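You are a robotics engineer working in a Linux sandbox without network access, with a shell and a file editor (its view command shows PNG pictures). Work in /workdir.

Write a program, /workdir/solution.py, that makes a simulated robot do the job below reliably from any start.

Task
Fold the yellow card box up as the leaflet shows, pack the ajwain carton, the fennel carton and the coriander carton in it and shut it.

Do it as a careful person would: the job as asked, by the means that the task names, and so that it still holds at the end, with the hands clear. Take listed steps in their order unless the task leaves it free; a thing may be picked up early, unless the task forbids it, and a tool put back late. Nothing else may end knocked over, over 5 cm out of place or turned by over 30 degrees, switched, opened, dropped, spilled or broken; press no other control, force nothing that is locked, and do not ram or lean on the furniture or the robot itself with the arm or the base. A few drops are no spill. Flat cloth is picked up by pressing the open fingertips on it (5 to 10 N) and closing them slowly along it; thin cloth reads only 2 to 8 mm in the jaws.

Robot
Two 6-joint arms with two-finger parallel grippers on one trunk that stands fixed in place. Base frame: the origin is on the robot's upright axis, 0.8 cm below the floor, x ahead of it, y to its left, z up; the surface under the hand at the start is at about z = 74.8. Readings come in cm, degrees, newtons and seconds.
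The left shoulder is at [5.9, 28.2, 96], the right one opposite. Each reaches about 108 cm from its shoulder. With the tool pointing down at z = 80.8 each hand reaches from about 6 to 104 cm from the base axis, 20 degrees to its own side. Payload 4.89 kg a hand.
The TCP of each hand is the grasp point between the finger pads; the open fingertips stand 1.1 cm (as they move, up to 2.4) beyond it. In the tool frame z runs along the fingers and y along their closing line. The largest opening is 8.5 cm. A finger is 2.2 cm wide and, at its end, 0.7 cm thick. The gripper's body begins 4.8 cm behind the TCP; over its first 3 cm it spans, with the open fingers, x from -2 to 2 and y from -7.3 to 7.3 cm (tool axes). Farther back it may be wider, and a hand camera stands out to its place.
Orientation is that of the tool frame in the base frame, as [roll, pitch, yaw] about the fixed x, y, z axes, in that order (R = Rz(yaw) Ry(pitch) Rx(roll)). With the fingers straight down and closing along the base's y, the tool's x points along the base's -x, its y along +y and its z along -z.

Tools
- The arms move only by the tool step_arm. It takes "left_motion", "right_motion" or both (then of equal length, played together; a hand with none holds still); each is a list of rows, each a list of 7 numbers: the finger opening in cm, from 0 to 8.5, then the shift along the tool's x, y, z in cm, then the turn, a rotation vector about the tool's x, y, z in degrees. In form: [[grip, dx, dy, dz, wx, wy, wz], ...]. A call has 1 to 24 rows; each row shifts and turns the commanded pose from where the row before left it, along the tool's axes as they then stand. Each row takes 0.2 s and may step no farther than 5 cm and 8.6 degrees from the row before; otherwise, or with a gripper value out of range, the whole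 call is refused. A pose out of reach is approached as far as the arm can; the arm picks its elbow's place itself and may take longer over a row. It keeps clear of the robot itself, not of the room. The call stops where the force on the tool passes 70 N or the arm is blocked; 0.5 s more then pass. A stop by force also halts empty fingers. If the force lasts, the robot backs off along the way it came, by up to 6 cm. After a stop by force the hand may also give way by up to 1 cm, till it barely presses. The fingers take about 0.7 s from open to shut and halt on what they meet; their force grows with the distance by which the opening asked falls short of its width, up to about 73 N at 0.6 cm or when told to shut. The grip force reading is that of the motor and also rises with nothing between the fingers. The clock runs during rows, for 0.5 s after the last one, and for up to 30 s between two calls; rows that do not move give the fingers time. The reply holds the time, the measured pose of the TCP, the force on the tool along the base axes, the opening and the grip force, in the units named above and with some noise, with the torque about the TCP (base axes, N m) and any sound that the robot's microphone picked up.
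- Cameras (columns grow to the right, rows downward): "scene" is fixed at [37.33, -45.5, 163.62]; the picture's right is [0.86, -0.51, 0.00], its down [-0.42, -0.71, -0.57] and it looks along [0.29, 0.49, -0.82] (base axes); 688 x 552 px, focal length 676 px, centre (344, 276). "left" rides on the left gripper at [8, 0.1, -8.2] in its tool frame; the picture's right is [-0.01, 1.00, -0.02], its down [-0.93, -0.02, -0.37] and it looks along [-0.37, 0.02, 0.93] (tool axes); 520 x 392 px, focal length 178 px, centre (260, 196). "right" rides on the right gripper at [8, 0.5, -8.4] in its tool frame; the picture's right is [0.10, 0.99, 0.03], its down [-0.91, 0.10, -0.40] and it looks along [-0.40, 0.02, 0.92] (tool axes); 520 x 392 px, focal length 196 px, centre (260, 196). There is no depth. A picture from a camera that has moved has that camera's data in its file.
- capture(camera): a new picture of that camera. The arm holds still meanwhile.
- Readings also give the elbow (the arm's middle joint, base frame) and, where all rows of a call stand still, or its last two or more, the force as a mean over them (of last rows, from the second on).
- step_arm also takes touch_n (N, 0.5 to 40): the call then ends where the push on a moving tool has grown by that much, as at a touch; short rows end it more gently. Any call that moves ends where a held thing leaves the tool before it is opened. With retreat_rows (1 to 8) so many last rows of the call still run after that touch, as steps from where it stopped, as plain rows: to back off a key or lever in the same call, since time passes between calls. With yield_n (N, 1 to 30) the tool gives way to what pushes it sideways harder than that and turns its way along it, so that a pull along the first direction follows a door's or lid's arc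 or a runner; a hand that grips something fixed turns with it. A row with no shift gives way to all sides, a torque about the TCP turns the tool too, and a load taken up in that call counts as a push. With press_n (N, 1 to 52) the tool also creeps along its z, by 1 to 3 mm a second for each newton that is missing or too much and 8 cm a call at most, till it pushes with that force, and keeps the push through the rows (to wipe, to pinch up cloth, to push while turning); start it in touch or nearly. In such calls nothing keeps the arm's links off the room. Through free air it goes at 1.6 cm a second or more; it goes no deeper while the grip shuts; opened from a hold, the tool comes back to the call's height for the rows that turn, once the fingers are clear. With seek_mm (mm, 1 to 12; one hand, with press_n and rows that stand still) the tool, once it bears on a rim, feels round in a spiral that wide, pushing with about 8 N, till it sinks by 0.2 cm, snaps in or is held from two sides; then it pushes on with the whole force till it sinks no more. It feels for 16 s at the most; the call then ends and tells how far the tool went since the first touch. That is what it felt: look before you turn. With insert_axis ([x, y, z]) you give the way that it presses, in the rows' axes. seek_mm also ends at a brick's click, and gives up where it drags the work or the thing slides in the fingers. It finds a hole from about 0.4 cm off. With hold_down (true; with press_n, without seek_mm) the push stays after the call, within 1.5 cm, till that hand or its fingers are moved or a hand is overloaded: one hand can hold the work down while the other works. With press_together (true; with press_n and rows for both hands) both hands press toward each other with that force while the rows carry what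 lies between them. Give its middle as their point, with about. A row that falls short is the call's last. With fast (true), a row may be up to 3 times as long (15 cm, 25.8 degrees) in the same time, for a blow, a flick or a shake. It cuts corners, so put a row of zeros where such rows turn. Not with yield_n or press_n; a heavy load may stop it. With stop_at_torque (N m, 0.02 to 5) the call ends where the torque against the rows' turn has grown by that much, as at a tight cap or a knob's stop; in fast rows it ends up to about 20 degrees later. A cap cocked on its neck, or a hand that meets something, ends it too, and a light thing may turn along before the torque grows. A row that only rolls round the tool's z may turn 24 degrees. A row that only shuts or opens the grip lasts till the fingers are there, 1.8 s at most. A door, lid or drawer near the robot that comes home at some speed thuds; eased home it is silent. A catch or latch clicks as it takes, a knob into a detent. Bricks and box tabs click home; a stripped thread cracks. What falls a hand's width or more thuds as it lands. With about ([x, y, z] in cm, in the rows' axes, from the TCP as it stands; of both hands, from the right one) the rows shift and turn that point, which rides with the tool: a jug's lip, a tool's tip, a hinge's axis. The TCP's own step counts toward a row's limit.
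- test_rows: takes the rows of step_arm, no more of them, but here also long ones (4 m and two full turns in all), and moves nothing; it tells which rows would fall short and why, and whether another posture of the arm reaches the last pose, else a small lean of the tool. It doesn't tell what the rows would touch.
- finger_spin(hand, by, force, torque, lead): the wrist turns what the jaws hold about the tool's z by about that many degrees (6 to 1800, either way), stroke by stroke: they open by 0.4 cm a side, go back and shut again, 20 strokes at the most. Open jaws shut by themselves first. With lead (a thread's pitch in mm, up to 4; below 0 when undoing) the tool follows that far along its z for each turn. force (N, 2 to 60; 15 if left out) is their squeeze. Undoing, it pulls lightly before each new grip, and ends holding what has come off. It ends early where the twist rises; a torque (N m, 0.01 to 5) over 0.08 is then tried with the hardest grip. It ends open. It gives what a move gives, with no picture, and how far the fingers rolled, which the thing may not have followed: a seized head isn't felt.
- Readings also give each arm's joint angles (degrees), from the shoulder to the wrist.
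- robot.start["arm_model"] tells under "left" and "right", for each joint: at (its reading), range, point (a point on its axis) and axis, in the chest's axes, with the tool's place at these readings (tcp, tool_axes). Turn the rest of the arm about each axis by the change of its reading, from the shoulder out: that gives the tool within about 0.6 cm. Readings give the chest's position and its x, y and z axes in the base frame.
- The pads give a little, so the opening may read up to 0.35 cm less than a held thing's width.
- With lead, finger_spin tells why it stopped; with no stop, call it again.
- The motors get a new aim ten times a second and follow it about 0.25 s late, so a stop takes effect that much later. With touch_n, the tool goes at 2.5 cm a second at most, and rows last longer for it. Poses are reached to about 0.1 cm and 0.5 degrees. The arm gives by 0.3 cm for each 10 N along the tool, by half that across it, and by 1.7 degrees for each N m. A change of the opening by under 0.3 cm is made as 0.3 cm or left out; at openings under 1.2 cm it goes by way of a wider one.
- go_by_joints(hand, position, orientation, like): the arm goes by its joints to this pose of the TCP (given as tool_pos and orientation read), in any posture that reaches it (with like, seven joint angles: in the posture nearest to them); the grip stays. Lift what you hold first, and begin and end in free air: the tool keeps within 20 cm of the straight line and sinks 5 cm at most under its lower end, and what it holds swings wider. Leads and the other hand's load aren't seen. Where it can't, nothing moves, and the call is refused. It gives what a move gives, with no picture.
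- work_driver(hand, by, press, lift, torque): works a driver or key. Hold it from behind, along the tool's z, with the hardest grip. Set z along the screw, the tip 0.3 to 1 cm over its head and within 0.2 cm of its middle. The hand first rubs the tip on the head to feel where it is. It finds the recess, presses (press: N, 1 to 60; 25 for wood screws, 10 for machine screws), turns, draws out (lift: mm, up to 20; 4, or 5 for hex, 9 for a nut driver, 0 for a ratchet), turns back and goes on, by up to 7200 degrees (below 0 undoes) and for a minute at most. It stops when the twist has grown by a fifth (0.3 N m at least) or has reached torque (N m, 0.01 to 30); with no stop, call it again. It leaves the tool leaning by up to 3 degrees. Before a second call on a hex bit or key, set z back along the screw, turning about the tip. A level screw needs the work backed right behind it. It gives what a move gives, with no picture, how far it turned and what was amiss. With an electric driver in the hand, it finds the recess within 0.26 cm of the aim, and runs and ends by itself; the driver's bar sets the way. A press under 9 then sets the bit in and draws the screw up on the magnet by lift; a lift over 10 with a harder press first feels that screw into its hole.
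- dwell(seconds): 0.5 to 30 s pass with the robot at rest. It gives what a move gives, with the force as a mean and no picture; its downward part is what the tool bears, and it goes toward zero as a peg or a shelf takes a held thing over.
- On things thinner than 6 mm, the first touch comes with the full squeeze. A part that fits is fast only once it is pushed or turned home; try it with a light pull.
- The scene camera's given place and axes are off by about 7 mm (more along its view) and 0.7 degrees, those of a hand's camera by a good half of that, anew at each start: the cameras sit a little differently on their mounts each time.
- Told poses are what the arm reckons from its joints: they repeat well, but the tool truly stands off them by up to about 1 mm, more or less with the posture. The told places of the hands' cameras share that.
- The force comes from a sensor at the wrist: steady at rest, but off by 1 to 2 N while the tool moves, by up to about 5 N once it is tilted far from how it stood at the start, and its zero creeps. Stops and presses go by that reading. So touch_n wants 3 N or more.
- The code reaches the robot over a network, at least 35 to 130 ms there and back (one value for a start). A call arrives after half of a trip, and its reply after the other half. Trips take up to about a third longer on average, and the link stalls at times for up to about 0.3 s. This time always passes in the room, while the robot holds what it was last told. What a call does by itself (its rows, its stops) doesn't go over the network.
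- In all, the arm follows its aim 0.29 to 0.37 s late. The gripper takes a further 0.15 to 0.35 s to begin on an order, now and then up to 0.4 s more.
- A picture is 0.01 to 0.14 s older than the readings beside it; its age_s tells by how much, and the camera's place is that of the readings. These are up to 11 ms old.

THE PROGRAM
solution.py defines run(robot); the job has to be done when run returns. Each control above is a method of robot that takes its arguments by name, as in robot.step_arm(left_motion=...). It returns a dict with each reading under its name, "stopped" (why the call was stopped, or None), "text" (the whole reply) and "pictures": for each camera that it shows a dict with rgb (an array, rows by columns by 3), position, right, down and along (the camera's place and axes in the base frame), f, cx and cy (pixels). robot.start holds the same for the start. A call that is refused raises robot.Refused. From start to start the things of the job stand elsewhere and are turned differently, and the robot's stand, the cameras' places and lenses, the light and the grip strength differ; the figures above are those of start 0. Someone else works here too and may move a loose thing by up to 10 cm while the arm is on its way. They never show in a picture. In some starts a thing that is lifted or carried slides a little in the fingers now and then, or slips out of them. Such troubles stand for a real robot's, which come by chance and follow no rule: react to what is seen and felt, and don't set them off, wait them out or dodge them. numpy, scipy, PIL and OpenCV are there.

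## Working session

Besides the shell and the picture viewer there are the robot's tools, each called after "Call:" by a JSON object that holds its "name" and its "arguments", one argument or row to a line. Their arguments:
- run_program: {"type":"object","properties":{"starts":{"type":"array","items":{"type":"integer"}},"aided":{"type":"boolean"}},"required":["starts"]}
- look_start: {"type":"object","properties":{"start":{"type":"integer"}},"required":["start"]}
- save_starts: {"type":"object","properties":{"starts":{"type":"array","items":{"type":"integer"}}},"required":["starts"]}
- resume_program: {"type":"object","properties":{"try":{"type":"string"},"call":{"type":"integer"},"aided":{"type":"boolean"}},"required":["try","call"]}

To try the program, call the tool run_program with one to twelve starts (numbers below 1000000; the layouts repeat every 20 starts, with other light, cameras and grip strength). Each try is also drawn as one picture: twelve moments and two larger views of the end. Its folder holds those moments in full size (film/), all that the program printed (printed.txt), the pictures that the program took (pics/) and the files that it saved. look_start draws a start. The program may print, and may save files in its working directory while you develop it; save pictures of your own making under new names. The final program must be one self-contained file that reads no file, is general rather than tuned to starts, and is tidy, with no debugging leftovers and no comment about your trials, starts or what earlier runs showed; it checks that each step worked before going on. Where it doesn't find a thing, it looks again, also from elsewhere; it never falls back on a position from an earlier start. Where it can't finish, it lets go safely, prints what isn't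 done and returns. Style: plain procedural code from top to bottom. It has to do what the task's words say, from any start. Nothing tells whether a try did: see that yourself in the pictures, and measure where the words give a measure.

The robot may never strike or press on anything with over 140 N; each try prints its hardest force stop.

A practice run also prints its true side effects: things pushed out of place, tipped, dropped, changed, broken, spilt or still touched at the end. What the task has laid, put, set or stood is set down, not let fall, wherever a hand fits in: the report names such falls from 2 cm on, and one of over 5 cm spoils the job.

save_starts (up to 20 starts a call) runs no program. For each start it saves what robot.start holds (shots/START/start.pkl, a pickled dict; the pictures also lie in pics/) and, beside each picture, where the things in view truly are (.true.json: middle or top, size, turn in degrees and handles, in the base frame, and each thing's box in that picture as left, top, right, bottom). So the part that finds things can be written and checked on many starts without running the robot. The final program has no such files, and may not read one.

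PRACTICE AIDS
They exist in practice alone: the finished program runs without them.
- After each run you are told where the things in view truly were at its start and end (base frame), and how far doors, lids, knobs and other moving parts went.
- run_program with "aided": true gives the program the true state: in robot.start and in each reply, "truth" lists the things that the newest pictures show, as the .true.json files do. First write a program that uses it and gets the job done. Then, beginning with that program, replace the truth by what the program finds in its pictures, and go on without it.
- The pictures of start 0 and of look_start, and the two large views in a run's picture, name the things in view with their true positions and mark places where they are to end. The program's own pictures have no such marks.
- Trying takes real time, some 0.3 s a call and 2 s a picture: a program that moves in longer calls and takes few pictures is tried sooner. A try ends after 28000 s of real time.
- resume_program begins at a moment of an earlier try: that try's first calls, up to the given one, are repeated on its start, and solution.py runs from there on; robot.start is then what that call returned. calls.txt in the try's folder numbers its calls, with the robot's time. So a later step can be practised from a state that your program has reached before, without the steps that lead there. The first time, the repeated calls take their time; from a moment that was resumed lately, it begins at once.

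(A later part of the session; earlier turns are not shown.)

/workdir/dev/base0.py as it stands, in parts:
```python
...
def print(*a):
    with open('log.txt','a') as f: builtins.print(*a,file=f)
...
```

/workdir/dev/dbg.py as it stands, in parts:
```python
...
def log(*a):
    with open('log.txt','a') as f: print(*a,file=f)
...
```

Call:
{"name": "run_program", "arguments": {
  "starts": [148,149,151,131,128,144],
  "aided": true
}}

```text
start 148: the program ran to its end; ended at 75 s after 52 calls; force stops 0; side effects: none; picture: runs/077_start148/film.png
truly, at the start (base frame, cm): yellow card box middle [57.6, 18.3, 73.7], turned 58.0 degrees; ajwain carton middle [72.4, -4.1, 74.8], turned 128.0 degrees; yellow card box inside top [57.5, 18.4, 73.9], turned 58.0 degrees; fennel carton middle [55.9, -20.1, 74.8], turned -97.0 degrees; coriander carton middle [58.6, -6.3, 74.8], turned -120.0 degrees; yellow card box right side middle [63.7, 28.1, 73.7], turned to 0.0 degrees (shut 90.0, open 0.0); yellow card box right back ear middle [54.3, 33.9, 73.7], turned to 0.0 degrees (shut 90.0, open 0.0); yellow card box right front ear middle [73.3, 22.2, 73.7], turned to -0.0 degrees (shut 90.0, open 0.0); leaflet middle [93.5, 34.9, 86.8], turned -89.0 degrees; yellow card box right lid wing middle [44.5, 38.8, 73.7], turned to 0.0 degrees (shut 90.0, open 0.0); yellow card box back wall middle [48.2, 24.1, 73.7], turned to -0.0 degrees (shut 90.0, open 0.0); yellow card box front wall middle [67.1, 12.5, 73.7], turned to -0.0 degrees (shut 90.0, open 0.0); yellow card box wall top middle [69.4, 11.0, 73.7], turned to -0.0 degrees (shut 90.0, open 0.0); yellow card box left front ear middle [61.1, 2.6, 73.7], turned to -0.0 degrees (shut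 90.0, open 0.0); yellow card box lid middle [39.2, 29.6, 73.7], turned to -0.0 degrees (shut 90.0, open 0.0); yellow card box inner wall middle [71.7, 9.6, 73.7], turned to -0.0 degrees (shut 90.0, open 0.0)
truly, at the end (base frame, cm): yellow card box middle [56.4, 23.4, 73.7], turned 2.0 degrees; ajwain carton middle [72.4, -4.1, 74.8], turned 128.0 degrees; yellow card box inside top [56.4, 23.6, 73.9], turned 2.0 degrees; fennel carton middle [55.9, -20.1, 74.8], turned -97.0 degrees; coriander carton middle [58.6, -6.3, 74.8], turned -120.0 degrees; yellow card box front wall middle [56.8, 12.3, 73.7], turned to -0.0 degrees (shut 90.0, open 0.0); yellow card box wall top middle [56.9, 9.6, 73.7], turned to 0.0 degrees (shut 90.0, open 0.0); yellow card box inner wall middle [57.0, 6.9, 73.7], turned to 0.0 degrees (shut 90.0, open 0.0); yellow card box lid middle [55.5, 45.0, 73.7], turned to 0.0 degrees (shut 90.0, open 0.0); yellow card box right front ear middle [68.4, 12.6, 73.7], turned to 0.0 degrees (shut 90.0, open 0.0); yellow card box left front ear middle [45.3, 11.7, 73.7], turned to -0.0 degrees (shut 90.0, open 0.0); yellow card box lid flap middle [55.2, 55.1, 73.7], turned to 0.0 degrees (shut 90.0, open 0.0); yellow card box left lid wing middle [45.0, 44.9, 73.7], turned to -0.0 degrees (shut 90.0, open 0.0); yellow card box right lid wing middle [66.1, 45.7, 73.7], turned to 0.0 degrees (shut 90.0, open 0.0); yellow card box back wall middle [56.0, 34.5, 73.7], turned to -0.0 degrees (shut 90.0, open 0.0); yellow card box right side middle [68.0, 23.9, 73.7], turned to -0.0 degrees (shut 90.0, open 0.0)
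truly, parts that move: yellow card box right side turns from 90 (shut) to 0 (open) degrees: 0 at the start, 0 to 0 on the way, -0 at the end; yellow card box right back ear turns from 90 (shut) to 0 (open) degrees: 0 at the start, 0 to 0 on the way, 0 at the end; yellow card box right front ear turns from 90 (shut) to 0 (open) degrees: -0 at the start, -0 to -0 on the way, 0 at the end; yellow card box right lid wing turns from 90 (shut) to 0 (open) degrees: 0 at the start, 0 to 0 on the way, 0 at the end; yellow card box back wall turns from 90 (shut) to 0 (open) degrees: -0 at the start, -0 to -0 on the way, -0 at the end; yellow card box front wall turns from 90 (shut) to 0 (open) degrees: -0 at the start, -0 to -0 on the way, -0 at the end; yellow card box wall top turns from 90 (shut) to 0 (open) degrees: -0 at the start, -0 to -0 on the way, 0 at the end; yellow card box left front ear turns from 90 (shut) to 0 (open) degrees: -0 at the start, -0 to -0 on the way, -0 at the end

start 149: the program ran to its end; ended at 130 s after 95 calls; force stops 0; side effects: none; picture: runs/077_start149/film.png
truly, at the start (base frame, cm): yellow card box middle [74.2, 10.8, 73.7], turned -10.0 degrees; ajwain carton middle [58.4, -15.4, 74.6], turned -170.0 degrees; yellow card box inside top [74.2, 11.0, 73.9], turned -10.0 degrees; fennel carton middle [83.8, -26.9, 74.6], turned -15.0 degrees; coriander carton middle [66.8, -30.4, 74.6], turned 61.0 degrees; yellow card box left side middle [62.8, 12.8, 73.7], turned to 0.0 degrees (shut 90.0, open 0.0); yellow card box left back ear middle [64.8, 23.7, 73.7], turned to 0.0 degrees (shut 90.0, open 0.0); yellow card box left front ear middle [60.9, 1.8, 73.7], turned to -0.0 degrees (shut 90.0,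 open 0.0); yellow card box left lid wing middle [67.6, 34.3, 73.7], turned to 0.0 degrees (shut 90.0, open 0.0); yellow card box back wall middle [76.1, 21.7, 73.7], turned to -0.0 degrees (shut 90.0, open 0.0); yellow card box front wall middle [72.3, -0.1, 73.7], turned to -0.0 degrees (shut 90.0, open 0.0); yellow card box lid middle [78.0, 32.1, 73.7], turned to 0.0 degrees (shut 90.0, open 0.0); yellow card box wall top middle [71.8, -2.8, 73.7], turned to -0.0 degrees (shut 90.0, open 0.0); yellow card box inner wall middle [71.3, -5.4, 73.7], turned to 0.0 degrees (shut 90.0, open 0.0)
truly, at the end (base frame, cm): yellow card box middle [69.5, -0.2, 73.7], turned 10.0 degrees; ajwain carton middle [76.0, -35.0, 74.6], turned -176.0 degrees; yellow card box inside top [69.4, 0.0, 73.9], turned 10.0 degrees; fennel carton middle [83.8, -26.9, 74.6], turned -15.0 degrees; coriander carton middle [66.8, -30.4, 74.6], turned 61.0 degrees; yellow card box front wall middle [71.4, -11.1, 73.7], turned to -0.0 degrees (shut 90.0, open 0.0); yellow card box wall top middle [71.8, -13.8, 73.7], turned to 0.0 degrees (shut 90.0, open 0.0); yellow card box inner wall middle [72.3, -16.5, 73.7], turned to 0.0 degrees (shut 90.0, open 0.0); yellow card box lid middle [65.8, 21.1, 73.7], turned to -0.0 degrees (shut 90.0, open 0.0); yellow card box left front ear middle [60.0, -13.3, 73.7], turned to 0.0 degrees (shut 90.0, open 0.0); yellow card box right front ear middle [82.8, -9.3, 73.7], turned to 0.0 degrees (shut 90.0, open 0.0); yellow card box lid flap middle [64.0, 31.1, 73.7], turned to 0.0 degrees (shut 90.0, open 0.0); yellow card box left lid wing middle [55.3, 19.6, 73.7], turned to 0.0 degrees (shut 90.0, open 0.0); yellow card box right lid wing middle [76.1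, 23.2, 73.7], turned to -0.0 degrees (shut 90.0, open 0.0); yellow card box back wall middle [67.6, 10.7, 73.7], turned to 0.0 degrees (shut 90.0, open 0.0); yellow card box left side middle [58.1, -2.2, 73.7], turned to 0.0 degrees (shut 90.0, open 0.0)
truly, parts that move: yellow card box left side turns from 90 (shut) to 0 (open) degrees: 0 at the start, 0 to 0 on the way, 0 at the end; yellow card box left back ear turns from 90 (shut) to 0 (open) degrees: 0 at the start, 0 to 0 on the way, 0 at the end; yellow card box left front ear turns from 90 (shut) to 0 (open) degrees: -0 at the start, -0 to -0 on the way, 0 at the end; yellow card box left lid wing turns from 90 (shut) to 0 (open) degrees: 0 at the start, 0 to 0 on the way, 0 at the end; yellow card box back wall turns from 90 (shut) to 0 (open) degrees: -0 at the start, -0 to -0 on the way, 0 at the end; yellow card box front wall turns from 90 (shut) to 0 (open) degrees: -0 at the start, -0 to -0 on the way, -0 at the end; yellow card box lid turns from 90 (shut) to 0 (open) degrees: 0 at the start, 0 to 0 on the way, -0 at the end; yellow card box wall top turns from 90 (shut) to 0 (open) degrees: -0 at the start, -0 to -0 on the way, 0 at the end

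start 151: the program ran to its end; ended at 172 s after 113 calls; force stops 0; side effects: none; picture: runs/077_start151/film.png
truly, at the start (base frame, cm): yellow card box middle [60.5, 13.1, 74.9], turned -177.0 degrees; ajwain carton middle [77.3, -26.3, 76.0], turned 26.0 degrees; yellow card box inside top [60.5, 12.9, 75.1], turned -177.0 degrees; fennel carton middle [56.8, -31.1, 76.0], turned -112.0 degrees; coriander carton middle [41.3, -34.1, 76.0], turned -66.0 degrees; yellow card box back wall middle [61.2, 2.0, 74.9], turned to -0.0 degrees (shut 90.0, open 0.0); yellow card box left side middle [72.0, 13.8, 74.9], turned to 0.0 degrees (shut 90.0, open 0.0); yellow card box right side middle [48.9, 12.4, 74.9], turned to 0.0 degrees (shut 90.0, open 0.0); yellow card box front wall middle [59.8, 24.1, 74.9], turned to -0.0 degrees (shut 90.0, open 0.0); yellow card box left back ear middle [72.7, 2.8, 74.9], turned to 0.0 degrees (shut 90.0, open 0.0); yellow card box right back ear middle [49.6, 1.4, 74.9], turned to 0.0 degrees (shut 90.0, open 0.0); yellow card box wall top middle [59.7, 26.8, 74.9], turned to -0.0 degrees (shut 90.0, open 0.0); yellow card box left front ear middle [71.3, 25.0, 74.9], turned to -0.0 degrees (shut 90.0, open 0.0); yellow card box right front ear middle [48.3, 23.6, 74.9], turned to -0.0 degrees (shut 90.0, open 0.0); yellow card box inner wall middle [59.5, 29.5, 74.9], turned to 0.0 degrees (shut 90.0, open 0.0); yellow card box lid middle [61.8, -8.5, 74.9], turned to 0.0 degrees (shut 90.0, open 0.0)
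truly, at the end (base frame, cm): yellow card box middle [59.8, 12.7, 74.9], turned 8.0 degrees; ajwain carton middle [77.3, -26.3, 76.0], turned 26.0 degrees; yellow card box inside top [59.8, 12.9, 75.1], turned 8.0 degrees; fennel carton middle [56.8, -31.1, 76.0], turned -112.0 degrees; coriander carton middle [41.3, -34.1, 76.0], turned -66.0 degrees; yellow card box front wall middle [61.3, 1.7, 74.9], turned to -0.0 degrees (shut 90.0, open 0.0); yellow card box wall top middle [61.7, -1.0, 74.9], turned to 0.0 degrees (shut 90.0, open 0.0); yellow card box inner wall middle [62.1, -3.6, 74.9], turned to 0.0 degrees (shut 90.0, open 0.0); yellow card box lid middle [56.9, 34.1, 74.9], turned to 0.0 degrees (shut 90.0, open 0.0); yellow card box left front ear middle [49.9, 0.0, 74.9], turned to 0.0 degrees (shut 90.0, open 0.0); yellow card box right front ear middle [72.8, 3.2, 74.9], turned to 0.0 degrees (shut 90.0, open 0.0); yellow card box lid flap middle [55.5, 44.1, 74.9], turned to -0.0 degrees (shut 90.0, open 0.0); yellow card box left lid wing middle [46.3, 33.0, 74.9], turned to -0.0 degrees (shut 90.0, open 0.0); yellow card box right lid wing middle [67.3, 35.9, 74.9], turned to 0.1 degrees (shut 90.0, open 0.0); yellow card box back wall middle [58.3, 23.7, 74.9], turned to 0.0 degrees (shut 90.0, open 0.0); yellow card box left side middle [48.4, 11.1, 74.9], turned to -0.0 degrees (shut 90.0, open 0.0)
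truly, parts that move: yellow card box back wall turns from 90 (shut) to 0 (open) degrees: -0 at the start, -0 to 0.1 on the way, 0 at the end; yellow card box left side turns from 90 (shut) to 0 (open) degrees: 0 at the start, 0 to 0 on the way, -0 at the end; yellow card box right side turns from 90 (shut) to 0 (open) degrees: 0 at the start, 0 to 0 on the way, -0 at the end; yellow card box front wall turns from 90 (shut) to 0 (open) degrees: -0 at the start, -0 to -0 on the way, -0 at the end; yellow card box left back ear turns from 90 (shut) to 0 (open) degrees: 0 at the start, 0 to 0 on the way, 0 at the end; yellow card box right back ear turns from 90 (shut) to 0 (open) degrees: 0 at the start, 0 to 0 on the way, 0 at the end; yellow card box wall top turns from 90 (shut) to 0 (open) degrees: -0 at the start, -0 to -0 on the way, 0 at the end; yellow card box left front ear turns from 90 (shut) to 0 (open) degrees: -0 at the start, -0 to -0 on the way, 0 at the end

start 131: the program ran to its end; ended at 148 s after 89 calls; force stops 0; side effects: none; picture: runs/077_start131/film.png
truly, at the start (base frame, cm): yellow card box middle [60.5, 13.1, 74.9], turned -177.0 degrees; ajwain carton middle [77.3, -26.3, 76.0], turned 26.0 degrees; yellow card box inside top [60.5, 12.9, 75.1], turned -177.0 degrees; fennel carton middle [56.8, -31.1, 76.0], turned -112.0 degrees; coriander carton middle [41.3, -34.1, 76.0], turned -66.0 degrees; yellow card box right side middle [48.9, 12.4, 74.9], turned to 0.0 degrees (shut 90.0, open 0.0); yellow card box back wall middle [61.2, 2.0, 74.9], turned to -0.0 degrees (shut 90.0, open 0.0); yellow card box right back ear middle [49.6, 1.4, 74.9], turned to 0.0 degrees (shut 90.0, open 0.0); yellow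 card box front wall middle [59.8, 24.1, 74.9], turned to -0.0 degrees (shut 90.0, open 0.0); yellow card box right front ear middle [48.3, 23.6, 74.9], turned to -0.0 degrees (shut 90.0, open 0.0); yellow card box left side middle [72.0, 13.8, 74.9], turned to 0.0 degrees (shut 90.0, open 0.0); yellow card box wall top middle [59.7, 26.8, 74.9], turned to -0.0 degrees (shut 90.0, open 0.0); yellow card box left back ear middle [72.7, 2.8, 74.9], turned to 0.0 degrees (shut 90.0, open 0.0); yellow card box lid middle [61.8, -8.5, 74.9], turned to 0.0 degrees (shut 90.0, open 0.0); yellow card box inner wall middle [59.5, 29.5, 74.9], turned to 0.0 degrees (shut 90.0, open 0.0); yellow card box right lid wing middle [51.3, -9.5, 74.9], turned to 0.0 degrees (shut 90.0, open 0.0)
truly, at the end (base frame, cm): yellow card box middle [57.1, -2.1, 74.9], turned -12.0 degrees; ajwain carton middle [77.3, -26.3, 76.0], turned 26.0 degrees; yellow card box inside top [57.1, -1.9, 75.1], turned -12.0 degrees; fennel carton middle [56.8, -31.1, 76.0], turned -112.0 degrees; coriander carton middle [41.3, -34.1, 76.0], turned -66.0 degrees; yellow card box front wall middle [54.7, -12.9, 74.9], turned to 0.1 degrees (shut 90.0, open 0.0); yellow card box wall top middle [54.2, -15.6, 74.9], turned to 0.0 degrees (shut 90.0, open 0.0); yellow card box inner wall middle [53.6, -18.2, 75.0], turned to 0.0 degrees (shut 90.0, open 0.0); yellow card box lid middle [61.6, 19.1, 74.9], turned to 0.1 degrees (shut 90.0, open 0.0); yellow card box right front ear middle [66.0, -15.5, 74.9], turned to 0.1 degrees (shut 90.0, open 0.0); yellow card box left front ear middle [43.4, -10.6, 74.9], turned to -0.0 degrees (shut 90.0, open 0.0); yellow card box lid flap middle [63.7, 29.0, 74.9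], turned to 0.0 degrees (shut 90.0, open 0.0); yellow card box left lid wing middle [51.3, 21.6, 74.9], turned to 0.0 degrees (shut 90.0, open 0.0); yellow card box right lid wing middle [72.0, 17.2, 74.9], turned to -0.0 degrees (shut 90.0, open 0.0); yellow card box back wall middle [59.4, 8.8, 74.9], turned to -0.1 degrees (shut 90.0, open 0.0); yellow card box right side middle [68.4, -4.5, 74.9], turned to 0.0 degrees (shut 90.0, open 0.0)
truly, parts that move: yellow card box right side turns from 90 (shut) to 0 (open) degrees: 0 at the start, 0 to 0 on the way, 0 at the end; yellow card box back wall turns from 90 (shut) to 0 (open) degrees: -0 at the start, -0.1 to -0 on the way, -0.1 at the end; yellow card box right back ear turns from 90 (shut) to 0 (open) degrees: 0 at the start, 0 to 0 on the way, 0 at the end; yellow card box front wall turns from 90 (shut) to 0 (open) degrees: -0 at the start, -0.5 to 0.1 on the way, 0.1 at the end; yellow card box right front ear turns from 90 (shut) to 0 (open) degrees: -0 at the start, -0 to 0.1 on the way, 0.1 at the end; yellow card box left side turns from 90 (shut) to 0 (open) degrees: 0 at the start, -0.2 to 0 on the way, -0.1 at the end; yellow card box wall top turns from 90 (shut) to 0 (open) degrees: -0 at the start, -0 to -0 on the way, 0 at the end; yellow card box left back ear turns from 90 (shut) to 0 (open) degrees: 0 at the start, 0 to 0.2 on the way, 0.2 at the end

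start 128: the program ran to its end; ended at 89 s after 64 calls; force stops 0; side effects: none; picture: runs/077_start128/film.png
truly, at the start (base frame, cm): yellow card box middle [57.6, 18.3, 73.7], turned 58.0 degrees; ajwain carton middle [72.4, -4.1, 74.8], turned 128.0 degrees; yellow card box inside top [57.5, 18.4, 73.9], turned 58.0 degrees; fennel carton middle [55.9, -20.1, 74.8], turned -97.0 degrees; coriander carton middle [58.6, -6.3, 74.8], turned -120.0 degrees; yellow card box right side middle [63.7, 28.1, 73.7], turned to 0.0 degrees (shut 90.0, open 0.0); yellow card box right back ear middle [54.3, 33.9, 73.7], turned to 0.0 degrees (shut 90.0, open 0.0); yellow card box right front ear middle [73.3, 22.2, 73.7], turned to -0.0 degrees (shut 90.0, open 0.0); leaflet middle [93.5, 34.9, 86.8], turned -89.0 degrees; yellow card box back wall middle [48.2, 24.1, 73.7], turned to -0.0 degrees (shut 90.0, open 0.0); yellow card box front wall middle [67.1, 12.5, 73.7], turned to -0.0 degrees (shut 90.0, open 0.0); yellow card box right lid wing middle [44.5, 38.8, 73.7], turned to 0.0 degrees (shut 90.0, open 0.0); yellow card box wall top middle [69.4, 11.0, 73.7], turned to -0.0 degrees (shut 90.0, open 0.0); yellow card box inner wall middle [71.7, 9.6, 73.7], turned to -0.0 degrees (shut 90.0, open 0.0); yellow card box lid middle [39.2, 29.6, 73.7], turned to -0.0 degrees (shut 90.0, open 0.0); yellow card box left side middle [51.6, 8.4, 73.7], turned to 0.0 degrees (shut 90.0, open 0.0)
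truly, at the end (base frame, cm): yellow card box middle [58.1, 24.6, 73.7], turned 3.0 degrees; ajwain carton middle [72.4, -4.1, 74.8], turned 128.0 degrees; yellow card box inside top [58.1, 24.8, 73.9], turned 3.0 degrees; fennel carton middle [55.9, -20.1, 74.8], turned -97.0 degrees; coriander carton middle [58.6, -6.3, 74.8], turned -120.0 degrees; yellow card box front wall middle [58.6, 13.6, 73.7], turned to -0.0 degrees (shut 90.0, open 0.0); yellow card box wall top middle [58.8, 10.8, 73.7], turned to 0.0 degrees (shut 90.0, open 0.0); yellow card box inner wall middle [58.9, 8.2, 73.7], turned to 0.0 degrees (shut 90.0, open 0.0); yellow card box lid middle [57.0, 46.2, 73.7], turned to 0.0 degrees (shut 90.0, open 0.0); yellow card box right front ear middle [70.2, 14.0, 73.7], turned to 0.0 degrees (shut 90.0, open 0.0); yellow card box left front ear middle [47.1, 12.8, 73.7], turned to 0.0 degrees (shut 90.0, open 0.0); yellow card box lid flap middle [56.5, 56.3, 73.7], turned to 0.1 degrees (shut 90.0, open 0.0); yellow card box left lid wing middle [46.4, 46.0, 73.7], turned to 0.0 degrees (shut 90.0, open 0.0); yellow card box right lid wing middle [67.5, 47.1, 73.7], turned to 0.0 degrees (shut 90.0, open 0.0); yellow card box back wall middle [57.5, 35.7, 73.7], turned to -0.0 degrees (shut 90.0, open 0.0); yellow card box right side middle [69.6, 25.2, 73.7], turned to -0.0 degrees (shut 90.0, open 0.0)
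truly, parts that move: yellow card box right side turns from 90 (shut) to 0 (open) degrees: 0 at the start, 0 to 0 on the way, -0 at the end; yellow card box right back ear turns from 90 (shut) to 0 (open) degrees: 0 at the start, 0 to 0 on the way, 0 at the end; yellow card box right front ear turns from 90 (shut) to 0 (open) degrees: -0 at the start, -0 to -0 on the way, 0 at the end; yellow card box back wall turns from 90 (shut) to 0 (open) degrees: -0 at the start, -0 to -0 on the way, -0 at the end; yellow card box front wall turns from 90 (shut) to 0 (open) degrees: -0 at the start, -0 to -0 on the way, -0 at the end; yellow card box right lid wing turns from 90 (shut) to 0 (open) degrees: 0 at the start, 0 to 0 on the way, 0 at the end; yellow card box wall top turns from 90 (shut) to 0 (open) degrees: -0 at the start, -0 to -0 on the way, 0 at the end; yellow card box inner wall turns from 90 (shut) to 0 (open) degrees: -0 at the start, -0 to -0 on the way, 0 at the end

start 144: the program ran to its end; ended at 89 s after 64 calls; force stops 0; side effects: none; picture: runs/077_start144/film.png
truly, at the start (base frame, cm): yellow card box middle [65.1, 18.0, 74.5], turned 57.0 degrees; ajwain carton middle [53.3, -6.6, 75.6], turned 34.0 degrees; yellow card box inside top [65.0, 18.1, 74.7], turned 57.0 degrees; fennel carton middle [70.8, -9.4, 75.6], turned 157.0 degrees; coriander carton middle [53.0, -27.7, 75.6], turned 162.0 degrees; yellow card box back wall middle [55.8, 24.0, 74.5], turned to -0.0 degrees (shut 90.0, open 0.0); yellow card box right back ear middle [62.2, 33.7, 74.5], turned to 0.0 degrees (shut 90.0, open 0.0); yellow card box right side middle [71.4, 27.7, 74.5], turned to -0.0 degrees (shut 90.0, open 0.0); yellow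 card box lid middle [47.0, 29.8, 74.5], turned to -0.0 degrees (shut 90.0, open 0.0); yellow card box right lid wing middle [52.5, 38.8, 74.5], turned to 0.0 degrees (shut 90.0, open 0.0); yellow card box left back ear middle [49.6, 14.3, 74.5], turned to 0.0 degrees (shut 90.0, open 0.0); yellow card box left side middle [58.8, 8.3, 74.5], turned to 0.0 degrees (shut 90.0, open 0.0); yellow card box front wall middle [74.4, 12.0, 74.5], turned to -0.0 degrees (shut 90.0, open 0.0); yellow card box left lid wing middle [41.0, 21.1, 74.5], turned to 0.0 degrees (shut 90.0, open 0.0); yellow card box right front ear middle [80.8, 21.6, 74.5], turned to -0.0 degrees (shut 90.0, open 0.0); yellow card box wall top middle [76.7, 10.5, 74.5], turned to -0.0 degrees (shut 90.0, open 0.0)
truly, at the end (base frame, cm): yellow card box middle [60.8, 26.1, 74.5], turned -5.0 degrees; ajwain carton middle [53.3, -6.6, 75.6], turned 34.0 degrees; yellow card box inside top [60.8, 26.3, 74.7], turned -5.0 degrees; fennel carton middle [70.8, -9.4, 75.6], turned 157.0 degrees; coriander carton middle [53.0, -27.7, 75.6], turned 162.0 degrees; yellow card box front wall middle [59.7, 15.1, 74.5], turned to 0.0 degrees (shut 90.0, open 0.0); yellow card box wall top middle [59.5, 12.4, 74.5], turned to -0.0 degrees (shut 90.0, open 0.0); yellow card box inner wall middle [59.2, 9.7, 74.5], turned to -0.0 degrees (shut 90.0, open 0.0); yellow card box lid middle [62.9, 47.6, 74.5], turned to -0.0 degrees (shut 90.0, open 0.0); yellow card box right front ear middle [71.2, 13.8, 74.5], turned to 0.0 degrees (shut 90.0, open 0.0); yellow card box left front ear middle [48.2, 16.0, 74.5], turned to 0.0 degrees (shut 90.0, open 0.0); yellow card box lid flap middle [63.8, 57.7, 74.5],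 turned to 0.0 degrees (shut 90.0, open 0.0); yellow card box right lid wing middle [73.4, 46.9, 74.5], turned to 0.0 degrees (shut 90.0, open 0.0); yellow card box left lid wing middle [52.4, 49.0, 74.5], turned to -0.0 degrees (shut 90.0, open 0.0); yellow card box back wall middle [61.9, 37.1, 74.5], turned to 0.0 degrees (shut 90.0, open 0.0); yellow card box right side middle [72.3, 25.0, 74.5], turned to -0.0 degrees (shut 90.0, open 0.0)
truly, parts that move: yellow card box back wall turns from 90 (shut) to 0 (open) degrees: -0 at the start, -0 to -0 on the way, 0 at the end; yellow card box right back ear turns from 90 (shut) to 0 (open) degrees: 0 at the start, 0 to 0 on the way, 0 at the end; yellow card box right side turns from 90 (shut) to 0 (open) degrees: -0 at the start, -0 to -0 on the way, -0 at the end; yellow card box lid turns from 90 (shut) to 0 (open) degrees: -0 at the start, -0 to -0 on the way, -0 at the end; yellow card box right lid wing turns from 90 (shut) to 0 (open) degrees: 0 at the start, 0 to 0 on the way, 0 at the end; yellow card box left back ear turns from 90 (shut) to 0 (open) degrees: 0 at the start, 0 to 0 on the way, 0 at the end; yellow card box left side turns from 90 (shut) to 0 (open) degrees: 0 at the start, 0 to 0 on the way, 0 at the end; yellow card box front wall turns from 90 (shut) to 0 (open) degrees: -0 at the start, -0 to -0 on the way, 0 at the end
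```

```bash
cd /workdir && cat > pl <<'EOF'
#!/usr/bin/env python3
# pl RUN: one line per push
import sys,glob,re
for f in sorted(glob.glob(f'/workdir/runs/{int(sys.argv[1]):03d}_*/log.txt')):
    L=[l.strip() for l in open(f) if not l.startswith('TEXT')]; print(f.split('/')[3])
    for i,l in enumerate(L):
        if l.startswith('planned'):
            d,p=L[i-3].split(),L[i-2].split()
            print('  ',d[3:7],p[5:8:2],L[i-1][7:60],l[8:],'->',*L[i+1].split()[5:6])
        elif re.match('AGAIN|LAG|SHORT|STOP|cells',l): print('  ',l[:150])
EOF
chmod +x pl; ./pl 77 | tr -d "'"
```

```text
077_start128
   [l, -14.34, 22.99, -0.50] [0.13, F-1,0,0] [-11.  -5.] [11. 11.] None (64.6+23.2j) 13 2 left -> 65.0,22.4,14
   [r, -0.07, -20.74, 0.01] [-0.01, F-1,-3,3] [23. 31.] [23. 31.] None (64.2+25.2j) 13 2 right ->
   LAG right 0.34 58.7
   [l, 15.59, -3.00, 0.04] [0.01, F3,1,4] [41. 41.] [34. 35.] None (58+24.3j) 3 1 left -> 58.0,24.6,3
077_start131
   [r, 0.00, 35.23, -0.00] [-0.02, F0,3,4] [24. 32.] [33. 39.] None (52.7+32.2j) -147 5 right -> 51.8,31.6,-147
   [l, 14.35, 23.05, -0.00] [0.01, F3,-1,5] [13. 18.] [16. 22.] None (52.8+32.4j) -141 5 left -> 52.8,32.6,-141
   [l, -15.71, -7.39, 0.14] [0.25, F-1,-0,-0] [20. 14.] [ -2. -10.] None (43.2+6.4j) -79 4 left -> 43.1,6.2,-81
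   [r, 14.28, 22.99, -0.01] [-0.01, F2,-0,3] [28. 35.] [26. 32.] None (41.2+10.8j) -55 2 right ->
   LAG right 0.37 104.3
   [l, -15.67, -7.47, -0.83] [0.13, F-1,0,-1] [-11. -17.] [5. 5.] None (57.1-1.2j) -10 1 left -> 57.1,-2.0,-12
077_start144
   [l, -0.08, -20.91, 0.05] [0.02, F1,-3,5] [36. 40.] [29. 34.] None (60.6+19.9j) 50 3 left -> 60.7,19.9,51
   [l, -14.34, 23.06, -0.79] [0.11, F-1,-0,0] [-13.  -6.] [8. 9.] None (68.2+24j) 6 2 left -> 68.2,25.4,6
   [l, 15.78, -2.96, 0.05] [0.02, F3,-1,5] [40. 39.] [31. 32.] None (60.8+25.3j) -6 1 left -> 60.9,26.1,-5
077_start148
   [l, -14.31, 22.84, -0.48] [-0.02, F-1,0,2] [-11.  -5.] [11. 11.] None (64.7+23.3j) 14 2 left -> 64.7,24.2,14
   [l, 15.67, -2.89, -0.02] [-0.02, F3,0,5] [42. 41.] [32. 33.] None (56.4+23j) 2 1 left -> 56.5,23.4,2
077_start149
   cells 0 (76-35j)
   [l, 0.05, 35.29, 0.00] [0.02, F-1,4,6] [37. 29.] [38. 31.] None (73.2+8j) -14 2 left -> 73.1,8.0,-14
   [l, 0.09, 35.35, 0.01] [-0.01, F1,2,5] [38. 30.] [30. 22.] None (72.5+0.3j) -3 2 left -> 72.7,0.3,-3
   [l, 14.09, 22.99, 0.01] [0.03, F3,0,3] [38. 39.] [31. 30.] None (69.3+0.2j) 10 1 left -> 69.3,-0.2,10
077_start151
   [r, -0.07, 35.47, -0.00] [0.02, F-0,3,4] [25. 33.] [10. 17.] None (64.1+29.7j) 159 4 right -> 64.0,29.8,160
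   [l, -14.33, 22.99, 0.16] [0.17, F-0,0,1] [31. 32.] [-3.  5.] None (57.3+36.7j) 109 3 left -> 55.2,36.3,109
   [l, 15.73, -7.53, -0.00] [-0.02, F2,-1,3] [17. 10.] [31. 23.] None (52.8+9.6j) 61 2 left -> 49.5,12.4,54
   [l, -15.67, 7.01, 0.12] [0.13, F0,0,0] [-6.  1.] [1. 8.] None (59+24.4j) 48 3 left -> 58.7,24.7,50
   [l, -14.36, 23.12, -0.32] [0.13, F-0,0,-1] [-12.  -5.] [-7. -2.] None (61.6+27.1j) 31 3 left -> 62.1,26.6,31
   [l, 15.66, -3.04, 0.01] [-0.01, F2,1,3] [38. 33.] [33. 29.] None (56.6+23.9j) 21 2 left -> 56.5,24.2,21
   [l, 0.01, 35.40, 0.14] [0.13, F-1,0,0] [ 3. -4.] [17.  9.] None (58.4+12.9j) 5 1 left -> 59.7,12.8,8
```

```bash
cd /workdir && ./fin && cp solution.py sol_c.py && mkdir -p old/dev_c && cp dev/{m,v,p,s,dbg}.py old/dev_c/; grep -c DEV solution.py
```

```text
1533 lines; longest 146
0
```

Call:
{"name": "run_program", "arguments": {
  "starts": [163,164,167,168,169,170,171,172,174,175,177,179],
  "aided": false
}}

```text
start 163: the program ran to its end; ended at 705 s after 381 calls; force stops 0; side effects: none; picture: runs/078_start163/film.png
truly, at the start (base frame, cm): yellow card box middle [75.7, 17.5, 74.8], turned 4.0 degrees; ajwain carton middle [57.1, -14.6, 75.8], turned 77.0 degrees; yellow card box inside top [75.7, 17.6, 75.0], turned 4.0 degrees; fennel carton middle [68.4, -11.8, 75.8], turned -6.0 degrees; coriander carton middle [90.4, -15.9, 75.8], turned -146.0 degrees; yellow card box left back ear middle [63.5, 27.8, 74.8], turned to 0.0 degrees (shut 90.0, open 0.0); yellow card box left lid wing middle [63.8, 38.7, 74.8], turned to 0.0 degrees (shut 90.0, open 0.0); yellow card box back wall middle [75.0, 28.5, 74.8], turned to -0.0 degrees (shut 90.0, open 0.0); yellow card box lid middle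 [74.4, 39.1, 74.8], turned to 0.0 degrees (shut 90.0, open 0.0); yellow card box left side middle [64.2, 16.8, 74.8], turned to 0.0 degrees (shut 90.0, open 0.0); yellow card box lid flap middle [73.8, 49.1, 74.8], turned to 0.0 degrees (shut 90.0, open 0.0); yellow card box right back ear middle [86.6, 29.2, 74.8], turned to 0.0 degrees (shut 90.0, open 0.0); yellow card box right lid wing middle [84.9, 40.0, 74.8], turned to 0.0 degrees (shut 90.0, open 0.0); yellow card box inner wall middle [76.8, 1.0, 74.8], turned to 0.0 degrees (shut 90.0, open 0.0); yellow card box right side middle [87.3, 18.2, 74.8], turned to 0.0 degrees (shut 90.0, open 0.0); yellow card box wall top middle [76.6, 3.7, 74.8], turned to -0.0 degrees (shut 90.0, open 0.0)
truly, at the end (base frame, cm): yellow card box back wall middle [70.5, 14.0, 77.2], turned to 87.3 degrees (shut 90.0, open 0.0); yellow card box lid middle [71.7, 6.0, 79.7], turned to 92.1 degrees (shut 90.0, open 0.0); yellow card box left lid wing middle [63.1, 4.4, 77.8], turned to 87.9 degrees (shut 90.0, open 0.0)
truly, parts that move: yellow card box left back ear turns from 90 (shut) to 0 (open) degrees: 0 at the start, -3 to 137.5 on the way, 89.4 at the end; yellow card box left lid wing turns from 90 (shut) to 0 (open) degrees: 0 at the start, -0.4 to 151.9 on the way, 87.9 at the end; yellow card box back wall turns from 90 (shut) to 0 (open) degrees: -0 at the start, -0.5 to 90.5 on the way, 87.3 at the end; yellow card box lid turns from 90 (shut) to 0 (open) degrees: 0 at the start, -1.6 to 92.1 on the way, 92.1 at the end; yellow card box left side turns from 90 (shut) to 0 (open) degrees: 0 at the start, 0 to 135.9 on the way, 90.1 at the end; yellow card box lid flap turns from 90 (shut) to 0 (open)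 degrees: 0 at the start, -35.2 to 107.6 on the way, 87.3 at the end; yellow card box right back ear turns from 90 (shut) to 0 (open) degrees: 0 at the start, -3 to 138.4 on the way, 89.4 at the end; yellow card box right lid wing turns from 90 (shut) to 0 (open) degrees: 0 at the start, 0 to 152.5 on the way, 88 at the end
The box is folded, packed and shut.

start 164: the program ran to its end; ended at 699 s after 367 calls; force stops 0; side effects: none; picture: runs/078_start164/film.png
truly, at the start (base frame, cm): yellow card box middle [65.1, 18.0, 74.5], turned 57.0 degrees; ajwain carton middle [53.3, -6.6, 75.6], turned 34.0 degrees; yellow card box inside top [65.0, 18.1, 74.7], turned 57.0 degrees; fennel carton middle [70.8, -9.4, 75.6], turned 157.0 degrees; coriander carton middle [53.0, -27.6, 75.6], turned 162.0 degrees; yellow card box back wall middle [55.8, 24.1, 74.5], turned to -0.0 degrees (shut 90.0, open 0.0); yellow card box right back ear middle [62.2, 33.7, 74.5], turned to 0.0 degrees (shut 90.0, open 0.0); yellow card box right side middle [71.4, 27.7, 74.5], turned to -0.0 degrees (shut 90.0, open 0.0); yellow card box lid middle [47.0, 29.8, 74.5], turned to -0.0 degrees (shut 90.0, open 0.0); yellow card box left back ear middle [49.6, 14.3, 74.5], turned to 0.0 degrees (shut 90.0, open 0.0); yellow card box right lid wing middle [52.5, 38.8, 74.5], turned to 0.0 degrees (shut 90.0, open 0.0); yellow card box left side middle [58.8, 8.3, 74.5], turned to 0.0 degrees (shut 90.0, open 0.0); yellow card box front wall middle [74.4, 12.0, 74.5], turned to -0.0 degrees (shut 90.0, open 0.0); yellow card box right front ear middle [80.8, 21.6, 74.5], turned to -0.0 degrees (shut 90.0, open 0.0); yellow card box wall top middle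 [76.7, 10.5, 74.5], turned to -0.0 degrees (shut 90.0, open 0.0); yellow card box left lid wing middle [41.0, 21.1, 74.5], turned to 0.0 degrees (shut 90.0, open 0.0)
truly, at the end (base frame, cm): yellow card box back wall middle [63.0, 28.0, 77.0], turned to 87.3 degrees (shut 90.0, open 0.0); yellow card box lid middle [63.4, 20.0, 79.5], turned to 91.8 degrees (shut 90.0, open 0.0); yellow card box left lid wing middle [54.7, 19.2, 77.6], turned to 89.4 degrees (shut 90.0, open 0.0); yellow card box left side middle [54.3, 18.8, 77.0], turned to 90.0 degrees (shut 90.0, open 0.0); yellow card box right side middle [72.5, 19.7, 77.0], turned to 90.7 degrees (shut 90.0, open 0.0); yellow card box wall top middle [63.8, 10.9, 79.3], turned to 89.8 degrees (shut 90.0, open 0.0); yellow card box lid flap middle [63.8, 11.7, 77.7], turned to 87.7 degrees (shut 90.0, open 0.0); yellow card box inner wall middle [63.8, 11.3, 77.0], turned to 89.3 degrees (shut 90.0, open 0.0); yellow card box front wall middle [63.8, 10.6, 77.0], turned to 89.4 degrees (shut 90.0, open 0.0)
truly, parts that move: yellow card box back wall turns from 90 (shut) to 0 (open) degrees: -0 at the start, -0.3 to 90.5 on the way, 87.3 at the end; yellow card box right back ear turns from 90 (shut) to 0 (open) degrees: 0 at the start, -2.5 to 136.9 on the way, 89.4 at the end; yellow card box right side turns from 90 (shut) to 0 (open) degrees: -0 at the start, -0 to 135.6 on the way, 90.7 at the end; yellow card box lid turns from 90 (shut) to 0 (open) degrees: -0 at the start, -1.3 to 91.8 on the way, 91.8 at the end; yellow card box left back ear turns from 90 (shut) to 0 (open) degrees: 0 at the start, -4.7 to 138.7 on the way, 89.4 at the end; yellow card box right lid wing turns from 90 (shut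) to 0 (open) degrees: 0 at the start, 0 to 152.3 on the way, 89.6 at the end; yellow card box left side turns from 90 (shut) to 0 (open) degrees: 0 at the start, 0 to 136.8 on the way, 90 at the end; yellow card box front wall turns from 90 (shut) to 0 (open) degrees: -0 at the start, -0 to 96.1 on the way, 89.4 at the end
The box is folded, packed and shut.

start 167: the program ran to its end; ended at 651 s after 330 calls; force stops 0; side effects: none; picture: runs/078_start167/film.png
truly, at the start (base frame, cm): yellow card box middle [68.3, 8.0, 74.8], turned -17.0 degrees; ajwain carton middle [50.0, -15.7, 75.7], turned -168.0 degrees; yellow card box inside top [68.4, 8.2, 74.9], turned -17.0 degrees; fennel carton middle [57.3, -42.6, 75.7], turned -62.0 degrees; coriander carton middle [64.8, -33.4, 75.7], turned -177.0 degrees; yellow card box left side middle [57.3, 11.4, 74.8], turned to 0.0 degrees (shut 90.0, open 0.0); yellow card box left back ear middle [60.5, 22.0, 74.8], turned to 0.0 degrees (shut 90.0, open 0.0); yellow card box left front ear middle [54.0, 0.7, 74.8], turned to -0.0 degrees (shut 90.0, open 0.0); yellow card box back wall middle [71.6, 18.6, 74.8], turned to -0.0 degrees (shut 90.0, open 0.0); yellow card box front wall middle [65.1, -2.6, 74.8], turned to -0.0 degrees (shut 90.0, open 0.0); yellow card box left lid wing middle [64.7, 32.1, 74.8], turned to 0.0 degrees (shut 90.0, open 0.0); yellow card box wall top middle [64.3, -5.2, 74.8], turned to -0.0 degrees (shut 90.0, open 0.0); yellow card box inner wall middle [63.5, -7.8, 74.8], turned to 0.0 degrees (shut 90.0, open 0.0); yellow card box lid middle [74.7, 28.7, 74.8], turned to 0.0 degrees (shut 90.0, open 0.0); yellow card box right side middle [79.4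, 4.6, 74.8], turned to 0.0 degrees (shut 90.0, open 0.0); yellow card box right back ear middle [82.6, 15.2, 74.8], turned to 0.0 degrees (shut 90.0, open 0.0)
truly, at the end (base frame, cm): yellow card box left back ear middle [59.5, 17.9, 77.2], turned to 89.4 degrees (shut 90.0, open 0.0); yellow card box back wall middle [65.9, 18.7, 77.2], turned to 87.3 degrees (shut 90.0, open 0.0); yellow card box lid middle [66.4, 10.7, 79.7], turned to 91.9 degrees (shut 90.0, open 0.0); yellow card box left lid wing middle [57.7, 9.9, 77.8], turned to 89.3 degrees (shut 90.0, open 0.0); yellow card box left side middle [57.3, 9.5, 77.2], turned to 89.9 degrees (shut 90.0, open 0.0); yellow card box right side middle [75.6, 10.5, 77.2], turned to 90.3 degrees (shut 90.0, open 0.0)
truly, parts that move: yellow card box left side turns from 90 (shut) to 0 (open) degrees: 0 at the start, 0 to 136.4 on the way, 89.9 at the end; yellow card box left back ear turns from 90 (shut) to 0 (open) degrees: 0 at the start, -3.9 to 139 on the way, 89.4 at the end; yellow card box left front ear turns from 90 (shut) to 0 (open) degrees: -0 at the start, -4 to 136.3 on the way, 89.6 at the end; yellow card box back wall turns from 90 (shut) to 0 (open) degrees: -0 at the start, -0.2 to 90.5 on the way, 87.3 at the end; yellow card box front wall turns from 90 (shut) to 0 (open) degrees: -0 at the start, -0 to 95.7 on the way, 89.4 at the end; yellow card box left lid wing turns from 90 (shut) to 0 (open) degrees: 0 at the start, -0.3 to 151.5 on the way, 89.3 at the end; yellow card box wall top turns from 90 (shut) to 0 (open) degrees: -0 at the start, -0 to 98.6 on the way, 88.3 at the end; yellow card box inner wall turns from 90 (shut) to 0 (open) degrees: 0 at the start, 0 to 108.3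 on the way, 90.8 at the end
The box is folded, packed and shut.

start 168: the program ran to its end; ended at 649 s after 324 calls; force stops 0; side effects: none; picture: runs/078_start168/film.png
truly, at the start (base frame, cm): yellow card box middle [57.6, 18.3, 73.7], turned 58.0 degrees; ajwain carton middle [72.4, -4.1, 74.8], turned 128.0 degrees; yellow card box inside top [57.5, 18.4, 73.9], turned 58.0 degrees; fennel carton middle [55.9, -20.1, 74.8], turned -97.0 degrees; coriander carton middle [58.6, -6.3, 74.8], turned -120.0 degrees; yellow card box right side middle [63.7, 28.1, 73.7], turned to 0.0 degrees (shut 90.0, open 0.0); yellow card box right front ear middle [73.3, 22.2, 73.7], turned to -0.0 degrees (shut 90.0, open 0.0); yellow card box front wall middle [67.1, 12.5, 73.7], turned to -0.0 degrees (shut 90.0, open 0.0); yellow card box right back ear middle [54.3, 33.9, 73.7], turned to 0.0 degrees (shut 90.0, open 0.0); yellow card box wall top middle [69.4, 11.0, 73.7], turned to -0.0 degrees (shut 90.0, open 0.0); leaflet middle [93.5, 34.9, 86.8], turned -89.0 degrees; yellow card box inner wall middle [71.7, 9.6, 73.7], turned to -0.0 degrees (shut 90.0, open 0.0); yellow card box back wall middle [48.2, 24.1, 73.7], turned to -0.0 degrees (shut 90.0, open 0.0); yellow card box left side middle [51.6, 8.4, 73.7], turned to 0.0 degrees (shut 90.0, open 0.0); yellow card box left front ear middle [61.1, 2.6, 73.7], turned to -0.0 degrees (shut 90.0, open 0.0); yellow card box right lid wing middle [44.5, 38.8, 73.7], turned to 0.0 degrees (shut 90.0, open 0.0)
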